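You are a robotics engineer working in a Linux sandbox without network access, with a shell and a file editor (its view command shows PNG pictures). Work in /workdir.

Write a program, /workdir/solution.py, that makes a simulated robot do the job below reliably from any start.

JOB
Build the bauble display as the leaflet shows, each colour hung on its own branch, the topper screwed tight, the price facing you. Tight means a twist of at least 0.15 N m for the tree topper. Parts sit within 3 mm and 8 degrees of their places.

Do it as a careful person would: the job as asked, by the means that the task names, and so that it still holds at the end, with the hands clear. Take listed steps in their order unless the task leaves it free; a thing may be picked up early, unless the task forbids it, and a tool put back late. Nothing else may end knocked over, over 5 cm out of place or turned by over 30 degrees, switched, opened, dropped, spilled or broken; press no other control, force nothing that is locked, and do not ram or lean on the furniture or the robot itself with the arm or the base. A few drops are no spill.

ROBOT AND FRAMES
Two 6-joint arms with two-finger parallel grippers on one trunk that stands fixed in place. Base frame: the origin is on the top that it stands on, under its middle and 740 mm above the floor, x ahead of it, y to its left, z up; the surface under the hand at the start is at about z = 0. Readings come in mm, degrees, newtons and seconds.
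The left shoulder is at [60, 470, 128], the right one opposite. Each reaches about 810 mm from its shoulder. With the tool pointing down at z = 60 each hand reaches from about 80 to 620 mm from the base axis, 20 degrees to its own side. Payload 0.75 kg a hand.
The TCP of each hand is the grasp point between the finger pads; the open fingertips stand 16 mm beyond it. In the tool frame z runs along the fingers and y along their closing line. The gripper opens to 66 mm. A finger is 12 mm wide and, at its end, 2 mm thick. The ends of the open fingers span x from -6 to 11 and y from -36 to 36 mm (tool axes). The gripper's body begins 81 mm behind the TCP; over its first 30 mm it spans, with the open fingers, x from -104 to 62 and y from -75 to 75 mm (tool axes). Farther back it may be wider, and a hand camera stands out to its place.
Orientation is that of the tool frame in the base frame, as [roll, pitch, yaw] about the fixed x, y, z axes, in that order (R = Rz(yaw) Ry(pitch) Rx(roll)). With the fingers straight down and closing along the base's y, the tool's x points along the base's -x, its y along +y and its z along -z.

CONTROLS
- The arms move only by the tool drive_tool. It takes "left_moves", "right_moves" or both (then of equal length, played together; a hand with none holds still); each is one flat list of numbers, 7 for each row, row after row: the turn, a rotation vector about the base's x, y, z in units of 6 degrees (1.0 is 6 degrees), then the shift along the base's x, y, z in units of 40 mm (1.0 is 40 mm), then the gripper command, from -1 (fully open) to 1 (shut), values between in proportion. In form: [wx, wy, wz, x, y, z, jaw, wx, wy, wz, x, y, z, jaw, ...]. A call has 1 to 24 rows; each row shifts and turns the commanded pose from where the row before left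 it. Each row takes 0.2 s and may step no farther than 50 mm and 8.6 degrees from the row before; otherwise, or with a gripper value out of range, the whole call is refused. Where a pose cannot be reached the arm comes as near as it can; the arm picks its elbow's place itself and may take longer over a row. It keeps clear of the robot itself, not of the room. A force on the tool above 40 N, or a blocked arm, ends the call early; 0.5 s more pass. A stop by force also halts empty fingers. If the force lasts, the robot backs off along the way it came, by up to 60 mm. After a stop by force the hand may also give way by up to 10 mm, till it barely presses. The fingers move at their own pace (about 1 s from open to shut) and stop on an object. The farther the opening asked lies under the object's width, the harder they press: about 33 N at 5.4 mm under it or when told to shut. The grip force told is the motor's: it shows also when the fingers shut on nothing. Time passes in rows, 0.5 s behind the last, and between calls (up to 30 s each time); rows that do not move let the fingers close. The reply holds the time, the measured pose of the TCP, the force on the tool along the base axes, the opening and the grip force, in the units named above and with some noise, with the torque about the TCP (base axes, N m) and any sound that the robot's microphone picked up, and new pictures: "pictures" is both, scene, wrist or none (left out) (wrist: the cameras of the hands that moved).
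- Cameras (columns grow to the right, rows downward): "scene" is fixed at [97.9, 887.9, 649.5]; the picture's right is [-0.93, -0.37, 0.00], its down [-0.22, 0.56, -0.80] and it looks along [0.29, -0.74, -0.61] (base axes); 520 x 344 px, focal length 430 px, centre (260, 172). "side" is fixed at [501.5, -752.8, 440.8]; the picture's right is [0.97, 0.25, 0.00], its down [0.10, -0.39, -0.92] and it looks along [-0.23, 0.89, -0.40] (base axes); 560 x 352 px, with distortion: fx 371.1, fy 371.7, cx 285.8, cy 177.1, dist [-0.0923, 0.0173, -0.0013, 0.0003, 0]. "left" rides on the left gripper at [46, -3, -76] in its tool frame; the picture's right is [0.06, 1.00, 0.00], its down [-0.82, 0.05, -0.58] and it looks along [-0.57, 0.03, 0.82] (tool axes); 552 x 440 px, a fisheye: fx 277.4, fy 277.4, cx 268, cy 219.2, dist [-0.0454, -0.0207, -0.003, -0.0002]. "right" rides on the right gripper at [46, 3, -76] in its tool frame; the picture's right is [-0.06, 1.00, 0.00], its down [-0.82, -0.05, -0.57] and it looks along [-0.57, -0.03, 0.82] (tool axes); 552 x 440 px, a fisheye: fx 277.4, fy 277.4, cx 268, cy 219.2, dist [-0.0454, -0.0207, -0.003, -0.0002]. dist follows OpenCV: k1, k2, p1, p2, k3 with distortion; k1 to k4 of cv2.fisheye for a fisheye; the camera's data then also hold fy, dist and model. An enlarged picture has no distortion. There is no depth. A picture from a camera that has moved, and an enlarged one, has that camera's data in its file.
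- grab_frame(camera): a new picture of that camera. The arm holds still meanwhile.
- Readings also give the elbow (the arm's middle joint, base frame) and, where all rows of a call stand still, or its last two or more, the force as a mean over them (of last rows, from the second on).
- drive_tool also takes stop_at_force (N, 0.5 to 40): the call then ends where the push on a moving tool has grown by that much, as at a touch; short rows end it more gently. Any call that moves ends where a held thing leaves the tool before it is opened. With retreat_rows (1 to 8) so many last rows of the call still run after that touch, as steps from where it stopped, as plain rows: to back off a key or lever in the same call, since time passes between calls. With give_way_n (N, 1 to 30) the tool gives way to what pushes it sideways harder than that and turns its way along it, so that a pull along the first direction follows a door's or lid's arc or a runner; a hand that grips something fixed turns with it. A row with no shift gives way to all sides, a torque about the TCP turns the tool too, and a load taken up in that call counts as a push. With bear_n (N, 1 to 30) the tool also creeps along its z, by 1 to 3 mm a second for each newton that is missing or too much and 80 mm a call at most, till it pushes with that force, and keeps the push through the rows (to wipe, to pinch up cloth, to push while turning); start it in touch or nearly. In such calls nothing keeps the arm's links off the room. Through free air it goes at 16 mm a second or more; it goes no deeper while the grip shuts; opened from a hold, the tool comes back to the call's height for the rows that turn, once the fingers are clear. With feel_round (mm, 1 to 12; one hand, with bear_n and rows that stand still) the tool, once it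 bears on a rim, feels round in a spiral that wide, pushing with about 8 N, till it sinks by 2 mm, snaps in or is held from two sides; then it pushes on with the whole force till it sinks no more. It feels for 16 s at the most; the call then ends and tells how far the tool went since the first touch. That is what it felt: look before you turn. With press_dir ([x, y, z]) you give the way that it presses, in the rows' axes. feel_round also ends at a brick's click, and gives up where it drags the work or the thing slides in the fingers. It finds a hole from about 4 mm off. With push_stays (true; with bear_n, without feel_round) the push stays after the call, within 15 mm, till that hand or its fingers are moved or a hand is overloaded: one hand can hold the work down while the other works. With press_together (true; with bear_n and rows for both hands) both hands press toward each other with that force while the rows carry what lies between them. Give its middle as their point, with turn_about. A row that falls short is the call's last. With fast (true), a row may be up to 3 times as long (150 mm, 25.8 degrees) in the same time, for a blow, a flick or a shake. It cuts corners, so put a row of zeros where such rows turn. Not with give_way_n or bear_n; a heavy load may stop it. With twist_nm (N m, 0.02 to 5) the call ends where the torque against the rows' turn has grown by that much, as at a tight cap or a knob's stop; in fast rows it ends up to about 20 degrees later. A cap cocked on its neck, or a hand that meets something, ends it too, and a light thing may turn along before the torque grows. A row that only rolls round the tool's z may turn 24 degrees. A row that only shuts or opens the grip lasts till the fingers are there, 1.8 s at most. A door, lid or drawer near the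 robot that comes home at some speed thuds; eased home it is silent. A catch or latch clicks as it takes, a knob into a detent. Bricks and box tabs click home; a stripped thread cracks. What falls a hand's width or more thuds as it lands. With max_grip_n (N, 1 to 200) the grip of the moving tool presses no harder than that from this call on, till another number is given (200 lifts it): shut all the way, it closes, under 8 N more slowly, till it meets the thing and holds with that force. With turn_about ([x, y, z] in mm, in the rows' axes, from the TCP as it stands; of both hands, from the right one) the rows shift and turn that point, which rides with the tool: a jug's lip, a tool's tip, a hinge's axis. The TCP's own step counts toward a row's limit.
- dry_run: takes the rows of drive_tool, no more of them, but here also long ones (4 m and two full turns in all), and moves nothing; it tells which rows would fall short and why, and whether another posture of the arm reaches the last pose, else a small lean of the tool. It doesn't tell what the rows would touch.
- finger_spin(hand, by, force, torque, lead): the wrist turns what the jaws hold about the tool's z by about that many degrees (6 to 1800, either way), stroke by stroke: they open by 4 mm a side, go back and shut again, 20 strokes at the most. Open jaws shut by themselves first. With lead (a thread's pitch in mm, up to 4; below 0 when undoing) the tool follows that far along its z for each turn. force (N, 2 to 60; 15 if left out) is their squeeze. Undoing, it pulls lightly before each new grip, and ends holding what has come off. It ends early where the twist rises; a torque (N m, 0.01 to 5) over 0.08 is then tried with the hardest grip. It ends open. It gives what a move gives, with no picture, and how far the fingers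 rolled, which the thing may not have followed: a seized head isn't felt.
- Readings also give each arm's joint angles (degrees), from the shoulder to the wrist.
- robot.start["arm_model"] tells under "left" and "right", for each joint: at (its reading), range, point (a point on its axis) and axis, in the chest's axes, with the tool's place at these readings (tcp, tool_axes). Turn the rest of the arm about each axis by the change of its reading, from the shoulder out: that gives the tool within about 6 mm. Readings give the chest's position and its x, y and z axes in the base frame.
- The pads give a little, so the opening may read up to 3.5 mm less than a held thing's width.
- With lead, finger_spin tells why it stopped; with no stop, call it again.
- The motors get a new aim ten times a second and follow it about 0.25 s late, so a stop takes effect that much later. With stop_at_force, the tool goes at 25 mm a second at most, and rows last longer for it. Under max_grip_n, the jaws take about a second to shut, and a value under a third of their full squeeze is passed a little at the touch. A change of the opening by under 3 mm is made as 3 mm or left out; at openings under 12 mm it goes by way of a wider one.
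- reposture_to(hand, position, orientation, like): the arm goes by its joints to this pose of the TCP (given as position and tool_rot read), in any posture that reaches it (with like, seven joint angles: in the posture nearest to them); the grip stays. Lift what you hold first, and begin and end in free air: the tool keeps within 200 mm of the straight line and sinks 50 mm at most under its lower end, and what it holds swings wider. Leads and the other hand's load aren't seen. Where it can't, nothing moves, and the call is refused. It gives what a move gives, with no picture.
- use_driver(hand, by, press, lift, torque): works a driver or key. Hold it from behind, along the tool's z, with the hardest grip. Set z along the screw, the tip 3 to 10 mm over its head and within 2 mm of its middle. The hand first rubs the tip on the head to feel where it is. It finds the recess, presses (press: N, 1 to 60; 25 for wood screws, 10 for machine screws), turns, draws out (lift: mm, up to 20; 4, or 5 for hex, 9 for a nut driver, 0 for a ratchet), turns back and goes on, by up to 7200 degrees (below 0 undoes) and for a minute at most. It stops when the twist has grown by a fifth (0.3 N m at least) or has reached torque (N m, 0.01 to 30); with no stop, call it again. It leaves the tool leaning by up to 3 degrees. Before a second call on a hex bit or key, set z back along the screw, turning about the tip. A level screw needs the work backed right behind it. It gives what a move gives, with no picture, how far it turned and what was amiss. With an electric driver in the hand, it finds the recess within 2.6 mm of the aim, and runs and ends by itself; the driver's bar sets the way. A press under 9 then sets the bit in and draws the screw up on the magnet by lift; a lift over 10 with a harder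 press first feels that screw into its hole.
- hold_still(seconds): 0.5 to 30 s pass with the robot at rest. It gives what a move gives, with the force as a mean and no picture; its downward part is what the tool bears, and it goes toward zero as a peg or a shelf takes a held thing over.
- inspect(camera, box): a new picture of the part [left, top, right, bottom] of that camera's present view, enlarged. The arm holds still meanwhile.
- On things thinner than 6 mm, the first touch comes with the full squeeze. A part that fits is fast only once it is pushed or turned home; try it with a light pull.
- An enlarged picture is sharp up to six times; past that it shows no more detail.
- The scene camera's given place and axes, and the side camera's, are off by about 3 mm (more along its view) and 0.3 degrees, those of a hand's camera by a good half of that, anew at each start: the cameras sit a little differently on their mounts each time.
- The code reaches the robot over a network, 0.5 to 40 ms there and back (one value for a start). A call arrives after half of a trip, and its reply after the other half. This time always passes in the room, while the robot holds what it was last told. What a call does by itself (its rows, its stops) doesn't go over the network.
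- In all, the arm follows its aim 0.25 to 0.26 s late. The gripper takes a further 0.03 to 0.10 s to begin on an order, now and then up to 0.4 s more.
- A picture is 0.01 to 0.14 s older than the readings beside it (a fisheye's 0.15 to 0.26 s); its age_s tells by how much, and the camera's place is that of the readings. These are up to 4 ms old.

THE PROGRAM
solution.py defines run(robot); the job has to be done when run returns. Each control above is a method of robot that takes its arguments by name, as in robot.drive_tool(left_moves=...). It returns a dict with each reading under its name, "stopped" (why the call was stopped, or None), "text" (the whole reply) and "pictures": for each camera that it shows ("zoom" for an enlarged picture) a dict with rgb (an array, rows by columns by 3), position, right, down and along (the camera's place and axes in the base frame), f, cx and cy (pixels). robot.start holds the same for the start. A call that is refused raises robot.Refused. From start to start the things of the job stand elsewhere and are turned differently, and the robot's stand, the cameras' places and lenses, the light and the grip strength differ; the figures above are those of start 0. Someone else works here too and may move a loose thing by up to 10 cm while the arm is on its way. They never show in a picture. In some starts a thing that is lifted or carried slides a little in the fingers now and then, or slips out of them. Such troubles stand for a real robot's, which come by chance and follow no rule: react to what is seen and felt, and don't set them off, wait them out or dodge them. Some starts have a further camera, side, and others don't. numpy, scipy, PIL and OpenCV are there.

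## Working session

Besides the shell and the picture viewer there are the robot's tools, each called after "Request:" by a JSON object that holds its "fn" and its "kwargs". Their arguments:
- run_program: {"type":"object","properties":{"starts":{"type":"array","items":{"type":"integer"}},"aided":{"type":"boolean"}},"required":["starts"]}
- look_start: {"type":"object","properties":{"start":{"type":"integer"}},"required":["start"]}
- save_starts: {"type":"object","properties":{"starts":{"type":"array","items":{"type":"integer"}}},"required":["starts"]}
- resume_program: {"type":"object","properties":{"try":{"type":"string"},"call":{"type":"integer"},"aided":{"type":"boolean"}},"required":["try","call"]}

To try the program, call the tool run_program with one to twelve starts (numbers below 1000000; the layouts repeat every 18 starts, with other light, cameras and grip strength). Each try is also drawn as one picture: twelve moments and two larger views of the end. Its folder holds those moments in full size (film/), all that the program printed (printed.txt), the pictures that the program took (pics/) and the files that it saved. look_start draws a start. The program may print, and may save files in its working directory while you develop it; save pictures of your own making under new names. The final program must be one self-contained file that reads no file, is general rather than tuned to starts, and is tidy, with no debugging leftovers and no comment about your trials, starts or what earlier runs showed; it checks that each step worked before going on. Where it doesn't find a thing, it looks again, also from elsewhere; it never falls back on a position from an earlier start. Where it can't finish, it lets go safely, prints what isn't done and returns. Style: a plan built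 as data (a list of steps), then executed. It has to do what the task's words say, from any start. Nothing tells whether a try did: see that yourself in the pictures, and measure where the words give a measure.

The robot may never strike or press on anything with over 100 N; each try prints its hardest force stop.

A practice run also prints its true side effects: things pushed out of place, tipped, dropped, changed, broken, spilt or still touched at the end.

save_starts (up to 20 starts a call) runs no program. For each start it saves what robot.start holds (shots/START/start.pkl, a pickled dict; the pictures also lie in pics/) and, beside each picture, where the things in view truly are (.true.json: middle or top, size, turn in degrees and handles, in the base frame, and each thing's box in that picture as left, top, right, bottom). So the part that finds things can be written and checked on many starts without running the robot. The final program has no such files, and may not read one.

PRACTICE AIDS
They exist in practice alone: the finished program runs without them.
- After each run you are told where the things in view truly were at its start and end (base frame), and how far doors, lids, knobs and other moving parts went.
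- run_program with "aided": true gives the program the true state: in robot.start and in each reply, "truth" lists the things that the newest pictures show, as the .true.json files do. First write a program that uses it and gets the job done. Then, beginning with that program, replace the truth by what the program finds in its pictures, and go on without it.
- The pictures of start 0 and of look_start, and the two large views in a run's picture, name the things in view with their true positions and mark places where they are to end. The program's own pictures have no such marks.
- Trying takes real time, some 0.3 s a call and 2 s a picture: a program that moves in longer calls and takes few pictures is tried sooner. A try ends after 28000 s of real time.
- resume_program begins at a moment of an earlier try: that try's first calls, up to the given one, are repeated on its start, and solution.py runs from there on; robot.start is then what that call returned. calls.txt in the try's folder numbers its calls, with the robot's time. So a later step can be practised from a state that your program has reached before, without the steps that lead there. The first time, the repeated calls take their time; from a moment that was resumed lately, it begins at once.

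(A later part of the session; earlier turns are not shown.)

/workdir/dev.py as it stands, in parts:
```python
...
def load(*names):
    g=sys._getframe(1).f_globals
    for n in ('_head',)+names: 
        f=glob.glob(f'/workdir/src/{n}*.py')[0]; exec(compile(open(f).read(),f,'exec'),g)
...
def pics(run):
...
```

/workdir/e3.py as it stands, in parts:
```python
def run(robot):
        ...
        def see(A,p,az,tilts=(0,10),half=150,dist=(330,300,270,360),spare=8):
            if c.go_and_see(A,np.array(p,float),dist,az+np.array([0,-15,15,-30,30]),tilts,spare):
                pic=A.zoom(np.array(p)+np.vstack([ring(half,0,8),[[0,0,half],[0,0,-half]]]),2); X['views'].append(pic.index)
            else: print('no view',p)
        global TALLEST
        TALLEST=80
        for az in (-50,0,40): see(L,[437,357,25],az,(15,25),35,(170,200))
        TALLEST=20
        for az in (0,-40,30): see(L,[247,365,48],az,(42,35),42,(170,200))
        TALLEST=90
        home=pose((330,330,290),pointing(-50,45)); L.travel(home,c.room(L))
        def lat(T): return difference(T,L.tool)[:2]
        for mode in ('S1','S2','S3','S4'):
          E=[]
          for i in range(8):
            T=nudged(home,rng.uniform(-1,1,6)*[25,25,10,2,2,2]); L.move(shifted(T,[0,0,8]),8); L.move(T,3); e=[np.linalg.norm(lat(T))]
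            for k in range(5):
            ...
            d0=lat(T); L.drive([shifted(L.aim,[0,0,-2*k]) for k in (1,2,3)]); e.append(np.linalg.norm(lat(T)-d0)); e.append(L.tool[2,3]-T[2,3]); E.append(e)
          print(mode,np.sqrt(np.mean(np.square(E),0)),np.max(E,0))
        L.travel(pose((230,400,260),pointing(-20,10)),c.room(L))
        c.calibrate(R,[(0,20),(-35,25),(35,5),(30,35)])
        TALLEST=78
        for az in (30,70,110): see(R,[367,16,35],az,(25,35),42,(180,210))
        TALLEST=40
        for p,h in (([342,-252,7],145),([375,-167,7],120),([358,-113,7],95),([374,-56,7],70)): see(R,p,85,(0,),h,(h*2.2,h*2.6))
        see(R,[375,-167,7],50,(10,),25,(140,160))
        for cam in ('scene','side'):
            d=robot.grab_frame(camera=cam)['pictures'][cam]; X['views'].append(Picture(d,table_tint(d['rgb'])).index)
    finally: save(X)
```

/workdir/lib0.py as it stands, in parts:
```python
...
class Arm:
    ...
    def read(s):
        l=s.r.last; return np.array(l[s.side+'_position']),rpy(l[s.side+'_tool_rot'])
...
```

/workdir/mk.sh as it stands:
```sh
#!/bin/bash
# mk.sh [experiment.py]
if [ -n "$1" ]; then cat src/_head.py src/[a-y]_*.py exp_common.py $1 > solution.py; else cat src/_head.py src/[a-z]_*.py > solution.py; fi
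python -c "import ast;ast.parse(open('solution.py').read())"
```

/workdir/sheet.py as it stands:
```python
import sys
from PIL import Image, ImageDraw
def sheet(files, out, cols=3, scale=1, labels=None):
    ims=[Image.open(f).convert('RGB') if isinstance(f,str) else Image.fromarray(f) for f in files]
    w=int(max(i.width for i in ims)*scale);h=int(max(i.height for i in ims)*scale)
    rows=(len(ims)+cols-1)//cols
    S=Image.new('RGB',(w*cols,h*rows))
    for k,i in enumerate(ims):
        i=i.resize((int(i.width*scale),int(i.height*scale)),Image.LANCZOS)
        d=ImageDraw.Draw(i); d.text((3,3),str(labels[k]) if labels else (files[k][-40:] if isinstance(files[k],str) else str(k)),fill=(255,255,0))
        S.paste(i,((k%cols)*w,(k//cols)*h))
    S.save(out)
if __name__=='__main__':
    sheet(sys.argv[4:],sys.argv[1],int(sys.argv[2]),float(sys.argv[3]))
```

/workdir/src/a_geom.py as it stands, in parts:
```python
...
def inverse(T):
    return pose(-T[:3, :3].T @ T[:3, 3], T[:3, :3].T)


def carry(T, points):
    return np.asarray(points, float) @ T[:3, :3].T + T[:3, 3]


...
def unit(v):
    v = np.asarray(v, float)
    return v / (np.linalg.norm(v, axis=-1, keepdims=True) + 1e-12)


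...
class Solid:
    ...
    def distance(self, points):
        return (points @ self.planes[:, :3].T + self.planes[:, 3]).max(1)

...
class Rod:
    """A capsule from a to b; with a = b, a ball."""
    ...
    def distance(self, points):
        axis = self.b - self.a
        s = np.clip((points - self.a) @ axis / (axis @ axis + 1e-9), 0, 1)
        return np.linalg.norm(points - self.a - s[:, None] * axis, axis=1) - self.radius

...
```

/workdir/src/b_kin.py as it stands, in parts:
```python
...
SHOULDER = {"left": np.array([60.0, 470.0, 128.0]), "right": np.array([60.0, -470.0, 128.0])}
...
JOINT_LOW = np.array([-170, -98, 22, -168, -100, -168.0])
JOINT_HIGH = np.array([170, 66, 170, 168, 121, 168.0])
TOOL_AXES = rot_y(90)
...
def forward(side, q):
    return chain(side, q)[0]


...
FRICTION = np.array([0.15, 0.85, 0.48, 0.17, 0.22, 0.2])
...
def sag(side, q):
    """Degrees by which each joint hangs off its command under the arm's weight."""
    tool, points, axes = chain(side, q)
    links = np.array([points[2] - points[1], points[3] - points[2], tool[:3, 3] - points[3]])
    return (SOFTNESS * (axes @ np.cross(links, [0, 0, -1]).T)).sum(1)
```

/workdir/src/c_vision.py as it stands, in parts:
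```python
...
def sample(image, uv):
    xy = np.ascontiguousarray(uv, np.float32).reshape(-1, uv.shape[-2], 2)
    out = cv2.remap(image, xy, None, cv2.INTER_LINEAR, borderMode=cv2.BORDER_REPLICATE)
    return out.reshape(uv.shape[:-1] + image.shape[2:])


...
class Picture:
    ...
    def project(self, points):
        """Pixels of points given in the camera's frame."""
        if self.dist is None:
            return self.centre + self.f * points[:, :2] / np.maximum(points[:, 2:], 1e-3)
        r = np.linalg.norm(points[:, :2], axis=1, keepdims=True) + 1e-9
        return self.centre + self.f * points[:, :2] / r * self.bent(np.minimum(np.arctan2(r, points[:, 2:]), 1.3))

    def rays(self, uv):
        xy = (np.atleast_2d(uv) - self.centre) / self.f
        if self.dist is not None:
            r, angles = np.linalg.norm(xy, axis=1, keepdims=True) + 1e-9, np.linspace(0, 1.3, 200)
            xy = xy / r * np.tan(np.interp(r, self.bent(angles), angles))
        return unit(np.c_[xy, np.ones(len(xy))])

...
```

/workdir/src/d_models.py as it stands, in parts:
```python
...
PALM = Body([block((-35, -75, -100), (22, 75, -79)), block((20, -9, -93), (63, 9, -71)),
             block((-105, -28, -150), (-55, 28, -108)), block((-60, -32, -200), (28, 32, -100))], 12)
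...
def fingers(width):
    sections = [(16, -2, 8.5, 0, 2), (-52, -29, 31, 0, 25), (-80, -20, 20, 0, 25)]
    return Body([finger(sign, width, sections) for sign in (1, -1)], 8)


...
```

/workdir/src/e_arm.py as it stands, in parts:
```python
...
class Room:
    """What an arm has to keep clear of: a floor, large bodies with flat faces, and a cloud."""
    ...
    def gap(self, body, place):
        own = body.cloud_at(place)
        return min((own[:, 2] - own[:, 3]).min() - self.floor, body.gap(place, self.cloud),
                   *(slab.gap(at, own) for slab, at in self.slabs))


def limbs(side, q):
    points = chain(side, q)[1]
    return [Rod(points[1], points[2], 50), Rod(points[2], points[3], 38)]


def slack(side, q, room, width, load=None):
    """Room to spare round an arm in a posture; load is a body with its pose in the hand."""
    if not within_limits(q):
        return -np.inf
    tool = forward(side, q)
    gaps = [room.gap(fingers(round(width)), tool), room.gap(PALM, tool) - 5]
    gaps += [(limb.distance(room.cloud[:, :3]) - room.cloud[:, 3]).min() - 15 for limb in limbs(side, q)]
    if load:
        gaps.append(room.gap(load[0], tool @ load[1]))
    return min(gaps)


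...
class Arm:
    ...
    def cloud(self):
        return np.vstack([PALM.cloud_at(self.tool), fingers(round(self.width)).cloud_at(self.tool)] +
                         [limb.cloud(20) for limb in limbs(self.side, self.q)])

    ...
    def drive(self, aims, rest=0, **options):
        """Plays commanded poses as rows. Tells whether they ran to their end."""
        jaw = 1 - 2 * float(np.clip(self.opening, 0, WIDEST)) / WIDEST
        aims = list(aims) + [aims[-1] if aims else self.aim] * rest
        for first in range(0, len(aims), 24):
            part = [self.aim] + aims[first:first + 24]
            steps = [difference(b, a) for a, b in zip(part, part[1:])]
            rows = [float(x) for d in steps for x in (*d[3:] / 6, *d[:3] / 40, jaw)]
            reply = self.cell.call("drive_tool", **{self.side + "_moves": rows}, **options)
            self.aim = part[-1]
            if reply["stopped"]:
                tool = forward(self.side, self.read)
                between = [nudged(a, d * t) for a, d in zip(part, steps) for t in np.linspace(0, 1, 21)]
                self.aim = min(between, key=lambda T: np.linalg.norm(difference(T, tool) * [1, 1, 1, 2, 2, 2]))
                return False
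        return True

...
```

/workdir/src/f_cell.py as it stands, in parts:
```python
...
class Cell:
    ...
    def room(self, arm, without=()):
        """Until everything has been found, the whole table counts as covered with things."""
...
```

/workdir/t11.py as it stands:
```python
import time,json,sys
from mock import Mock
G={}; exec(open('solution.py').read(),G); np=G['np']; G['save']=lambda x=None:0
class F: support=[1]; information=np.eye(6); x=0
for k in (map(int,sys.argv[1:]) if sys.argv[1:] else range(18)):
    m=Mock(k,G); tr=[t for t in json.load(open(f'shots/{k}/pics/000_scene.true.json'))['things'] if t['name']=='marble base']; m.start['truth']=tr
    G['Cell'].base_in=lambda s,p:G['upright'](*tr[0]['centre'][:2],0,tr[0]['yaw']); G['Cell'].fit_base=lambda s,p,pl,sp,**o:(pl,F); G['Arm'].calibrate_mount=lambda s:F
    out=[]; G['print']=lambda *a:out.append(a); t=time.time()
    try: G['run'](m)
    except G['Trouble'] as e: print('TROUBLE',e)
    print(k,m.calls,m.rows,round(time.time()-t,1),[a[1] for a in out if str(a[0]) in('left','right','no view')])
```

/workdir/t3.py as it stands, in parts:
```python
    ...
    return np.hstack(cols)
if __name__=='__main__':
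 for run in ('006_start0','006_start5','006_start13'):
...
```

```bash
cd /workdir; python - <<'E'
s=open('src/e_arm.py').read()
s=s.replace('''    gaps = [room.gap(fingers(round(width)), tool), room.gap(PALM, tool) - 5]
    gaps += [(limb.distance(room.cloud[:, :3]) - room.cloud[:, 3]).min() - 15 for limb in limbs(side, q)]
    if load:
        gaps.append(room.gap(load[0], tool @ load[1]))
''','''    links = limbs(side, q)
    own = np.vstack([PEDESTAL + [*SHOULDER[side][:2], 0, 0], links[0].cloud(20)])
    gaps = [room.gap(fingers(round(width)), tool), room.gap(PALM, tool) - 5, PALM.gap(tool, own)]
    gaps += [(link.distance(room.cloud[:, :3]) - room.cloud[:, 3]).min() - 15 for link in links]
    if load:
        gaps += [room.gap(load[0], tool @ load[1]), load[0].gap(tool @ load[1], own)]
''')
s=s.replace('''def limbs(side, q):''','''PEDESTAL = Rod((0, 0, 0), (0, 0, 120), 85).cloud(20)


def limbs(side, q):''')
s=s.replace('''            self.aim = part[-1]
            if reply["stopped"]:''','''            self.aim = part[-1]
            if any("out of reach" in key for key in reply):
                self.aim = forward(self.side, self.read - sag(self.side, self.read) + FRICTION * self.push)
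                return False
            if reply["stopped"]:''')
open('src/e_arm.py','w').write(s)
s=open('src/b_kin.py').read()
s=s.replace("[170, 66, 170,","[170, 66, 156,")
open('src/b_kin.py','w').write(s)
s=open('e3.py').read()
s=s.replace("for az in (0,-40,30): see(L,[247,365,48],az,(42,35),42,(170,200))","for az in (0,25,50): see(L,[247,365,48],az,(42,35),42,(170,200))")
s=s.replace("see(R,[375,-167,7],50,(10,),25,(140,160))","see(R,[375,-167,7],50,(10,),25,(160,180))")
open('e3.py','w').write(s)
E
cat > t13.py <<'E'
from dev import *
load('a_','b_','c_','d_','e_')
r=Room(-100,[],[np.array([[900,0,0,1.]])])
for q in ([-87,-28,153,35,72,-116],[-70,-24,147,21,75,-94],[-56,-39,142,25,69,-57],[-22,-18,130,-6,54,-20]): print(slack('left',np.array(q,float),r,66))
E
python t13.py; ./mk.sh e3.py; python t11.py 0
```

```text
-22.996961682560936
-27.1643069982743
29.274444380045168
35.0
0 331 938 1.8 [0, -45, -40, 45, 50, 0, -35, 30]
```

```bash
cd /workdir; sed -i 's/(0, 0, 120), 85)/(0, 0, 120), 72)/' src/e_arm.py; ./mk.sh e3.py
```

```text
(no output)
```

Request:
{"fn": "run_program", "kwargs": {"starts": [0]}}

```text
start 0: the program ran to its end; ended at 378 s after 359 calls; force stops 0; side effects: none; picture: runs/012_start0/film.png
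truly, at the start (base frame, mm): marble base middle [373.0, 154.0, 141.0], turned -82.0 degrees; long sleeve middle [444.0, -2.0, 38.0], turned -101.0 degrees; longest branch middle [346.0, -242.0, 7.0], turned 13.0 degrees; hooked bauble middle [256.0, 486.0, 47.0], turned -98.0 degrees; hooked bauble middle [307.0, 418.0, 47.0], turned -98.0 degrees; hooked bauble middle [299.0, 359.0, 47.0], turned -98.0 degrees; hooked bauble middle [434.0, 462.0, 47.0], turned -98.0 degrees; short sleeve middle [158.0, 228.0, 18.0], turned -79.0 degrees; long branch middle [376.0, -155.0, 7.0], turned -4.0 degrees; hooked bauble middle [240.0, 367.0, 47.0], turned -98.0 degrees; hooked bauble middle [375.0, 470.0, 47.0], turned -98.0 degrees; short sleeve middle [355.0, 278.0, 18.0], turned -93.0 degrees; short branch middle [357.0, -102.0, 7.0], turned -1.0 degrees; hooked bauble middle [315.0, 478.0, 47.0], turned -98.0 degrees; hooked bauble middle [359.0, 351.0, 47.0], turned -98.0 degrees; short sleeve middle [401.0, 270.0, 18.0], turned -54.0 degrees
truly, at the end (base frame, mm): marble base middle [373.0, 154.0, 141.0], turned -82.0 degrees; long sleeve middle [444.0, -2.0, 38.0], turned -101.0 degrees; longest branch middle [346.0, -242.0, 7.0], turned 13.0 degrees; hooked bauble middle [256.0, 486.0, 47.0], turned -98.0 degrees; hooked bauble middle [307.0, 418.0, 47.0], turned -98.0 degrees; hooked bauble middle [299.0, 359.0, 47.0], turned -98.0 degrees; hooked bauble middle [434.0, 462.0, 47.0], turned -98.0 degrees; short sleeve middle [158.0, 228.0, 18.0], turned -79.0 degrees; long branch middle [376.0, -155.0, 7.0], turned -4.0 degrees; hooked bauble middle [240.0, 367.0, 47.0], turned -98.0 degrees; hooked bauble middle [375.0, 470.0, 47.0], turned -98.0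 degrees; short sleeve middle [355.0, 278.0, 18.0], turned -93.0 degrees; short branch middle [357.0, -102.0, 7.0], turned -1.0 degrees; hooked bauble middle [315.0, 478.0, 47.0], turned -98.0 degrees; hooked bauble middle [359.0, 351.0, 47.0], turned -98.0 degrees; short sleeve middle [401.0, 270.0, 18.0], turned -54.0 degrees
left 0 0.93 [-22.54  10.95 -13.51  -0.24   4.37   2.95] 0.4
left -45 0.93 [-13.17   0.23   7.4   -1.22   1.08  -2.52] 0.8
left -40 0.9 [ 1.86 -1.34 -0.23 -0.63  0.56  1.01] 1.1
left 45 0.94 [ 0.27 -7.68  3.31 -1.02 -0.92 -0.34] 1.8
left 50 0.95 [-1.45 -0.62 -1.22 -0.1   0.27 -0.1 ] 1.7
[-3.15  0.15  0.29  4.27 -3.64 -1.06 -0.82 -0.29  0.11 -0.14  0.36  0.02  5.95 -1.38 -1.58]
S1 [1.06 0.67 0.71 0.69 0.58 0.83 0.59 5.8 ] [ 1.66  1.14  0.9   0.99  0.91  1.45  0.78 -3.5 ]
S2 [0.93 0.46 0.48 0.55 0.59 0.59 0.81 6.93] [ 1.73  0.62  0.6   0.88  1.14  1.05  1.74 -5.72]
S3 [1.01 0.98 1.23 0.83 0.58 0.71 0.83 7.19] [ 1.62  1.41  1.93  1.56  0.93  1.24  1.27 -5.59]
S4 [0.92 0.68 0.77 0.73 0.57 0.8  1.11 8.31] [ 1.34  0.98  1.17  1.21  0.89  1.88  1.75 -3.23]
right 0 0.93 [ 1.52 25.99 12.56  2.76 -0.99  0.37] 0.2
right -35 0.81 [-0.2  -4.22  2.6   0.01 -0.11 -0.37] 0.7
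right 30 0.94 [-0.06 -3.04 -2.24  0.11  0.3   0.46] 0.9
[-0.93 -0.79  1.38  0.11  1.73 -0.92 -0.28  0.39  0.46  0.24  0.33 -0.03  0.2  -0.98  0.08]
```

```bash
cd /workdir; cat > t12.py <<'E'
from dev import *
load('a_','b_','c_','d_')
from sheet import sheet
P,X=pics('012'); print(X['views'])
V=X['views']
sheet([P.raw[i][0]['rgb'] for i in V[:6]],'v/a.png',3,1,[f"{i} f={P[i].f:.0f}" for i in V[:6]])
sheet([P.raw[i][0]['rgb'] for i in V[6:14]],'v/b.png',4,1,[f"{i} f={P[i].f:.0f}" for i in V[6:14]])
E
python t12.py
```

```text
[9, 10, 11, 12, 13, 14, 19, 20, 21, 22, 23, 24, 25, 26, 27, 28]
```

View /workdir/v/a.png

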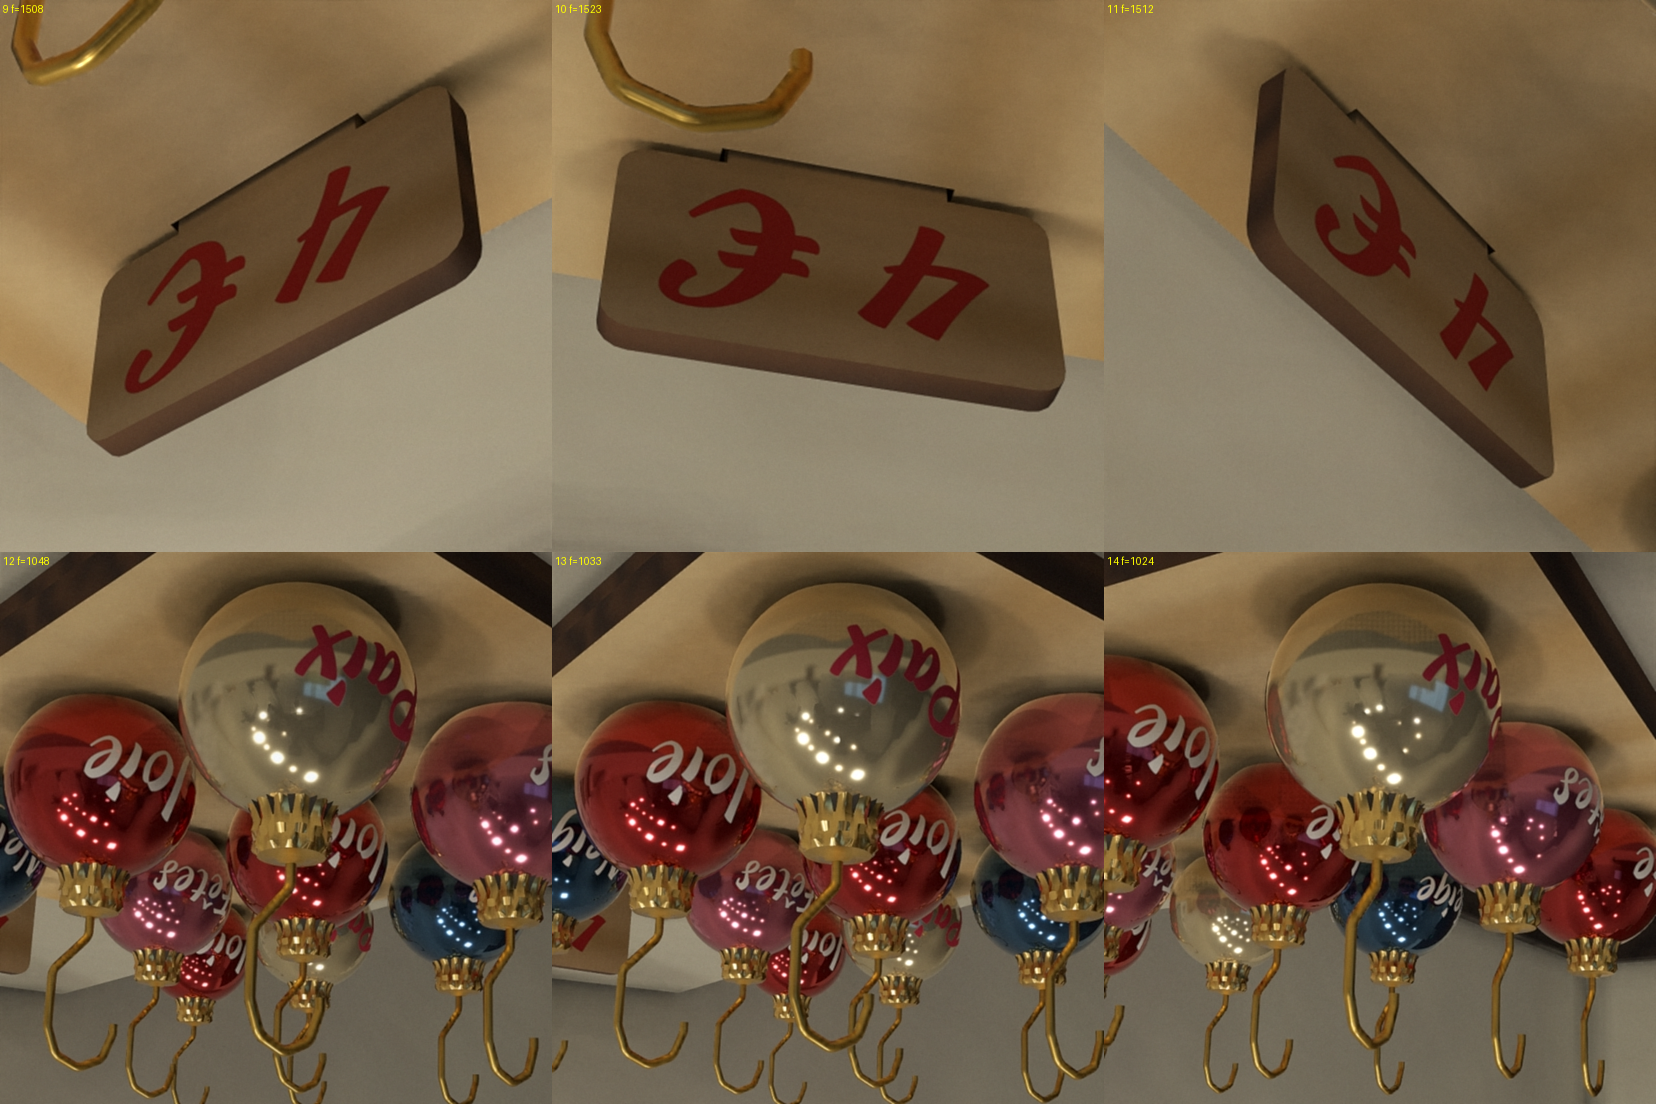

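View /workdir/v/b.png

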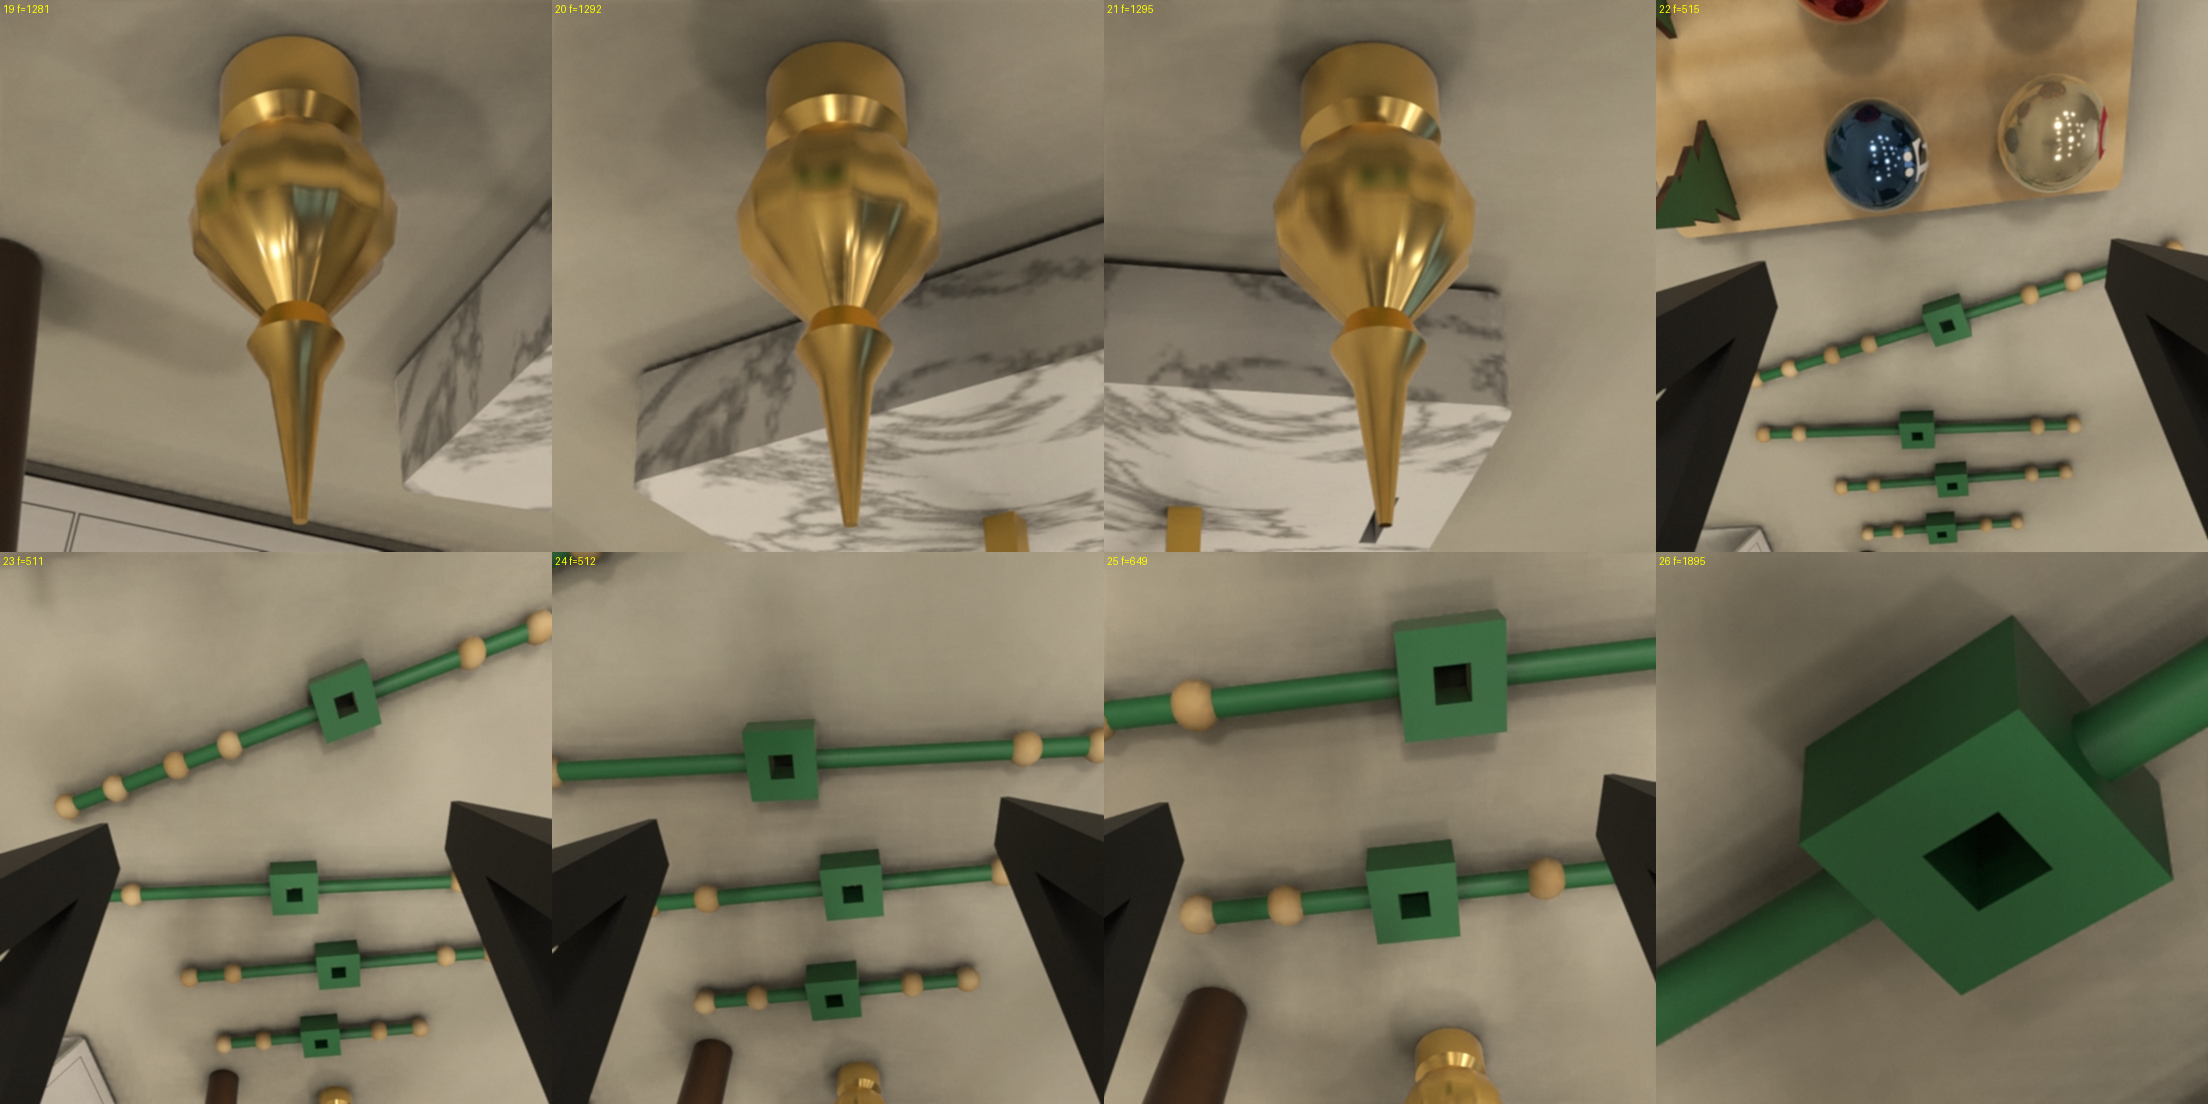

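```bash
cd /workdir; cat > t12.py <<'E'
from dev import *
load('a_','b_','c_','d_')
P,X=pics('012')
def ray(i,uv): p=P[i]; return p.camera[:3,3],p.camera[:3,:3]@p.rays(np.array(uv,float))[0]
def at(i,uv,z): o,d=ray(i,uv); return o+d*(z-o[2])/d[2]
def tri(*obs):
    A=[];b=[]
    for i,uv in obs: o,d=ray(i,uv); M=np.eye(3)-np.outer(d,d); A.append(M); b.append(M@o)
    return np.linalg.lstsq(np.vstack(A),np.hstack(b),rcond=None)[0]
def plane(i,uv,p,n): o,d=ray(i,uv); return o+d*((p-o)@n)/(d@n)
if __name__=='__main__':
  for i,off,hub,beads in [(22,(1656,0),(1947,326),[(1789,369),(1832,356),(1869,344),(2030,295),(2073,282)]),(23,(0,552),(346,705),[(67,806),(115,788),(176,765),(229,745),(472,652)]),
     (22,(1656,0),(1917,436),[(1763,435),(1799,434),(2037,426),(2073,424)]),(23,(0,552),(338,972),[(189,977),(233,974),(446,956)]),(24,(552,552),(834,1000),[(704,1002),(757,997),(912,984),(968,979)]),(25,(1104,552),(1415,905),[(1197,914),(1285,906),(1546,879)])]:
    h=at(i,np.subtract(hub,off),14); print(i,[round(np.linalg.norm((at(i,np.subtract(b,off),7)-h)[:2]),1) for b in beads])
  c=[at(26,np.subtract(u,(1656,552)),14) for u in [(1800,845),(2018,709),(2173,880),(1961,994)]]; print('hub',[np.linalg.norm(c[k]-c[k-1]).round(2) for k in range(4)])
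  c2=[at(26,np.subtract(u,(1656,552)),14) for u in [(1923,856),(1998,812),(2052,869),(1979,910)]]; print('hole',[np.linalg.norm(c2[k]-c2[k-1]).round(2) for k in range(4)])
  tip=tri((19,(300,521)),(20,(850-552,524)),(21,(1385-1104,524))); print('tip',tip)
  o,_=ray(20,(0,0)); n=unit((o-tip)*[1,1,0])
  for l,r in [((767,92),(905,92)),((767,140),(908,140)),((790,132),(880,132)),((752,180),(928,180)),((737,215),(941,215)),((742,252),(937,252)),((810,320),(882,320)),((797,348),(893,348)),((818,385),(873,385)),((843,524),(858,524))]:
    a,b=plane(20,np.subtract(l,(552,0)),tip,n),plane(20,np.subtract(r,(552,0)),tip,n); print('topper r %.1f z %.1f'%(np.linalg.norm(a-b)/2,(a[2]+b[2])/2))
  # tag
  a=tri((9,(179,232)),(10,(727-552,161)),(11,(1351-1104,120))); b=tri((9,(356,128)),(10,(946-552,200)),(11,(1487-1104,254))); print('tab',a,b,np.linalg.norm(a-b))
  m=(a+b)/2; ex=unit(b-a); n=np.cross(ex,[0,0,1])
  for u in [(618,170),(600,300),(612,324),(1045,390),(1064,365),(1048,235),(1020,212),(650,150),(620,349),(1035,411)]: p=plane(10,np.subtract(u,(552,0)),m,n)-m; print('tag',u,round(p@ex,1),round(p[2],1))
  print('tray',at(10,(722-552,149),8),at(10,(953-552,189),8))
  B=tri((12,(297,698-552)),(13,(842-552,697-552)),(14,(1384-1104,698-552))); print('ball',B)
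  for name,obs in dict(stem=[(12,(290,862)),(13,(836,861)),(14,(1375,860))],k1=[(12,(291,884)),(13,(837,884)),(14,(1376,884))],k2=[(12,(258,916)),(13,(804,914)),(14,(1353,912))],end=[(12,(319,1003)),(13,(866,1001)),(14,(1391,997))]).items():
    print(name,tri(*[(i,np.subtract(u,((i-12)*552,552))) for i,u in obs])-B)
E
python t12.py
```

```text
22 [np.float64(108.5), np.float64(77.6), np.float64(51.7), np.float64(51.6), np.float64(77.0)]
23 [np.float64(134.2), np.float64(108.6), np.float64(77.7), np.float64(52.0), np.float64(52.2)]
22 [np.float64(110.2), np.float64(84.4), np.float64(83.6), np.float64(108.4)]
23 [np.float64(86.0), np.float64(60.1), np.float64(61.1)]
24 [np.float64(62.8), np.float64(36.9), np.float64(36.3), np.float64(61.9)]
25 [np.float64(63.5), np.float64(37.5), np.float64(36.9)]
hub [np.float64(23.28), np.float64(23.67), np.float64(23.61), np.float64(23.56)]
hole [np.float64(8.16), np.float64(8.17), np.float64(8.17), np.float64(8.05)]
tip [366.7   18.    80.06]
topper r 12.2 z -2.5
topper r 12.1 z 8.4
topper r 7.8 z 6.6
topper r 14.8 z 17.1
topper r 16.9 z 24.5
topper r 15.9 z 32.0
topper r 5.7 z 45.1
topper r 7.5 z 50.3
topper r 4.2 z 56.9
topper r 1.1 z 79.9
tab [430.17 343.44  10.31] [434.65 373.36  10.44] 30.24475096490988
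tag (618, 170) -29.6 5.1
tag (600, 300) -29.3 28.8
tag (612, 324) -27.5 32.4
tag (1045, 390) 25.8 32.3
tag (1064, 365) 28.6 27.6
tag (1048, 235) 28.6 3.6
tag (1020, 212) 24.9 -0.2
tag (650, 150) -25.9 0.1
tag (620, 349) -26.2 36.2
tag (1035, 411) 24.2 36.1
tray [429.79 342.1    8.  ] [434.52 373.67   8.  ]
ball [247.15 365.69  26.69]
stem [ 0.92  0.38 28.24]
k1 [ 0.66  0.56 32.13]
k2 [ 0.44 -5.33 38.13]
end [ 1.96  7.35 50.15]
```

```bash
cd /workdir; cat > t14.py <<'E'
exec(open('t12.py').read().split("if __name__")[0])
from sheet import sheet
# rectify the hook planes
B=np.array([247.15,365.69,26.69]); h=np.radians(80.4); ex=np.array([np.cos(h),np.sin(h),0]); row=np.array([ex[1],-ex[0],0])
ims=[]
for i,c in ((12,B+60*row),(13,B+60*row),(12,B),(12,B+60*row+60*ex)):
    u,v=np.meshgrid(np.arange(-15,15,1/14),np.arange(64,12,-1/14)); pts=c+u[...,None]*ex+v[...,None]*[0,0,1]
    uv=P[i].project(carry(inverse(P[i].camera),pts.reshape(-1,3))).reshape(*u.shape,2); im=np.clip(sample(P[i].colour,uv)*1.3,0,255).astype(np.uint8)
    for x in range(-15,16,5): cv2.line(im,((x+15)*14,0),((x+15)*14,999),(0,255,255) if x else (255,255,255),1)
    for z in range(15,65,5): cv2.line(im,(0,(64-z)*14),(999,(64-z)*14),(0,255,255),1); cv2.putText(im,str(z),(2,(64-z)*14-2),0,.4,(255,255,255))
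    ims.append(im)
sheet(ims[:3],'v/a.png',3)
E
python t14.py
```

```text
(no output)
```

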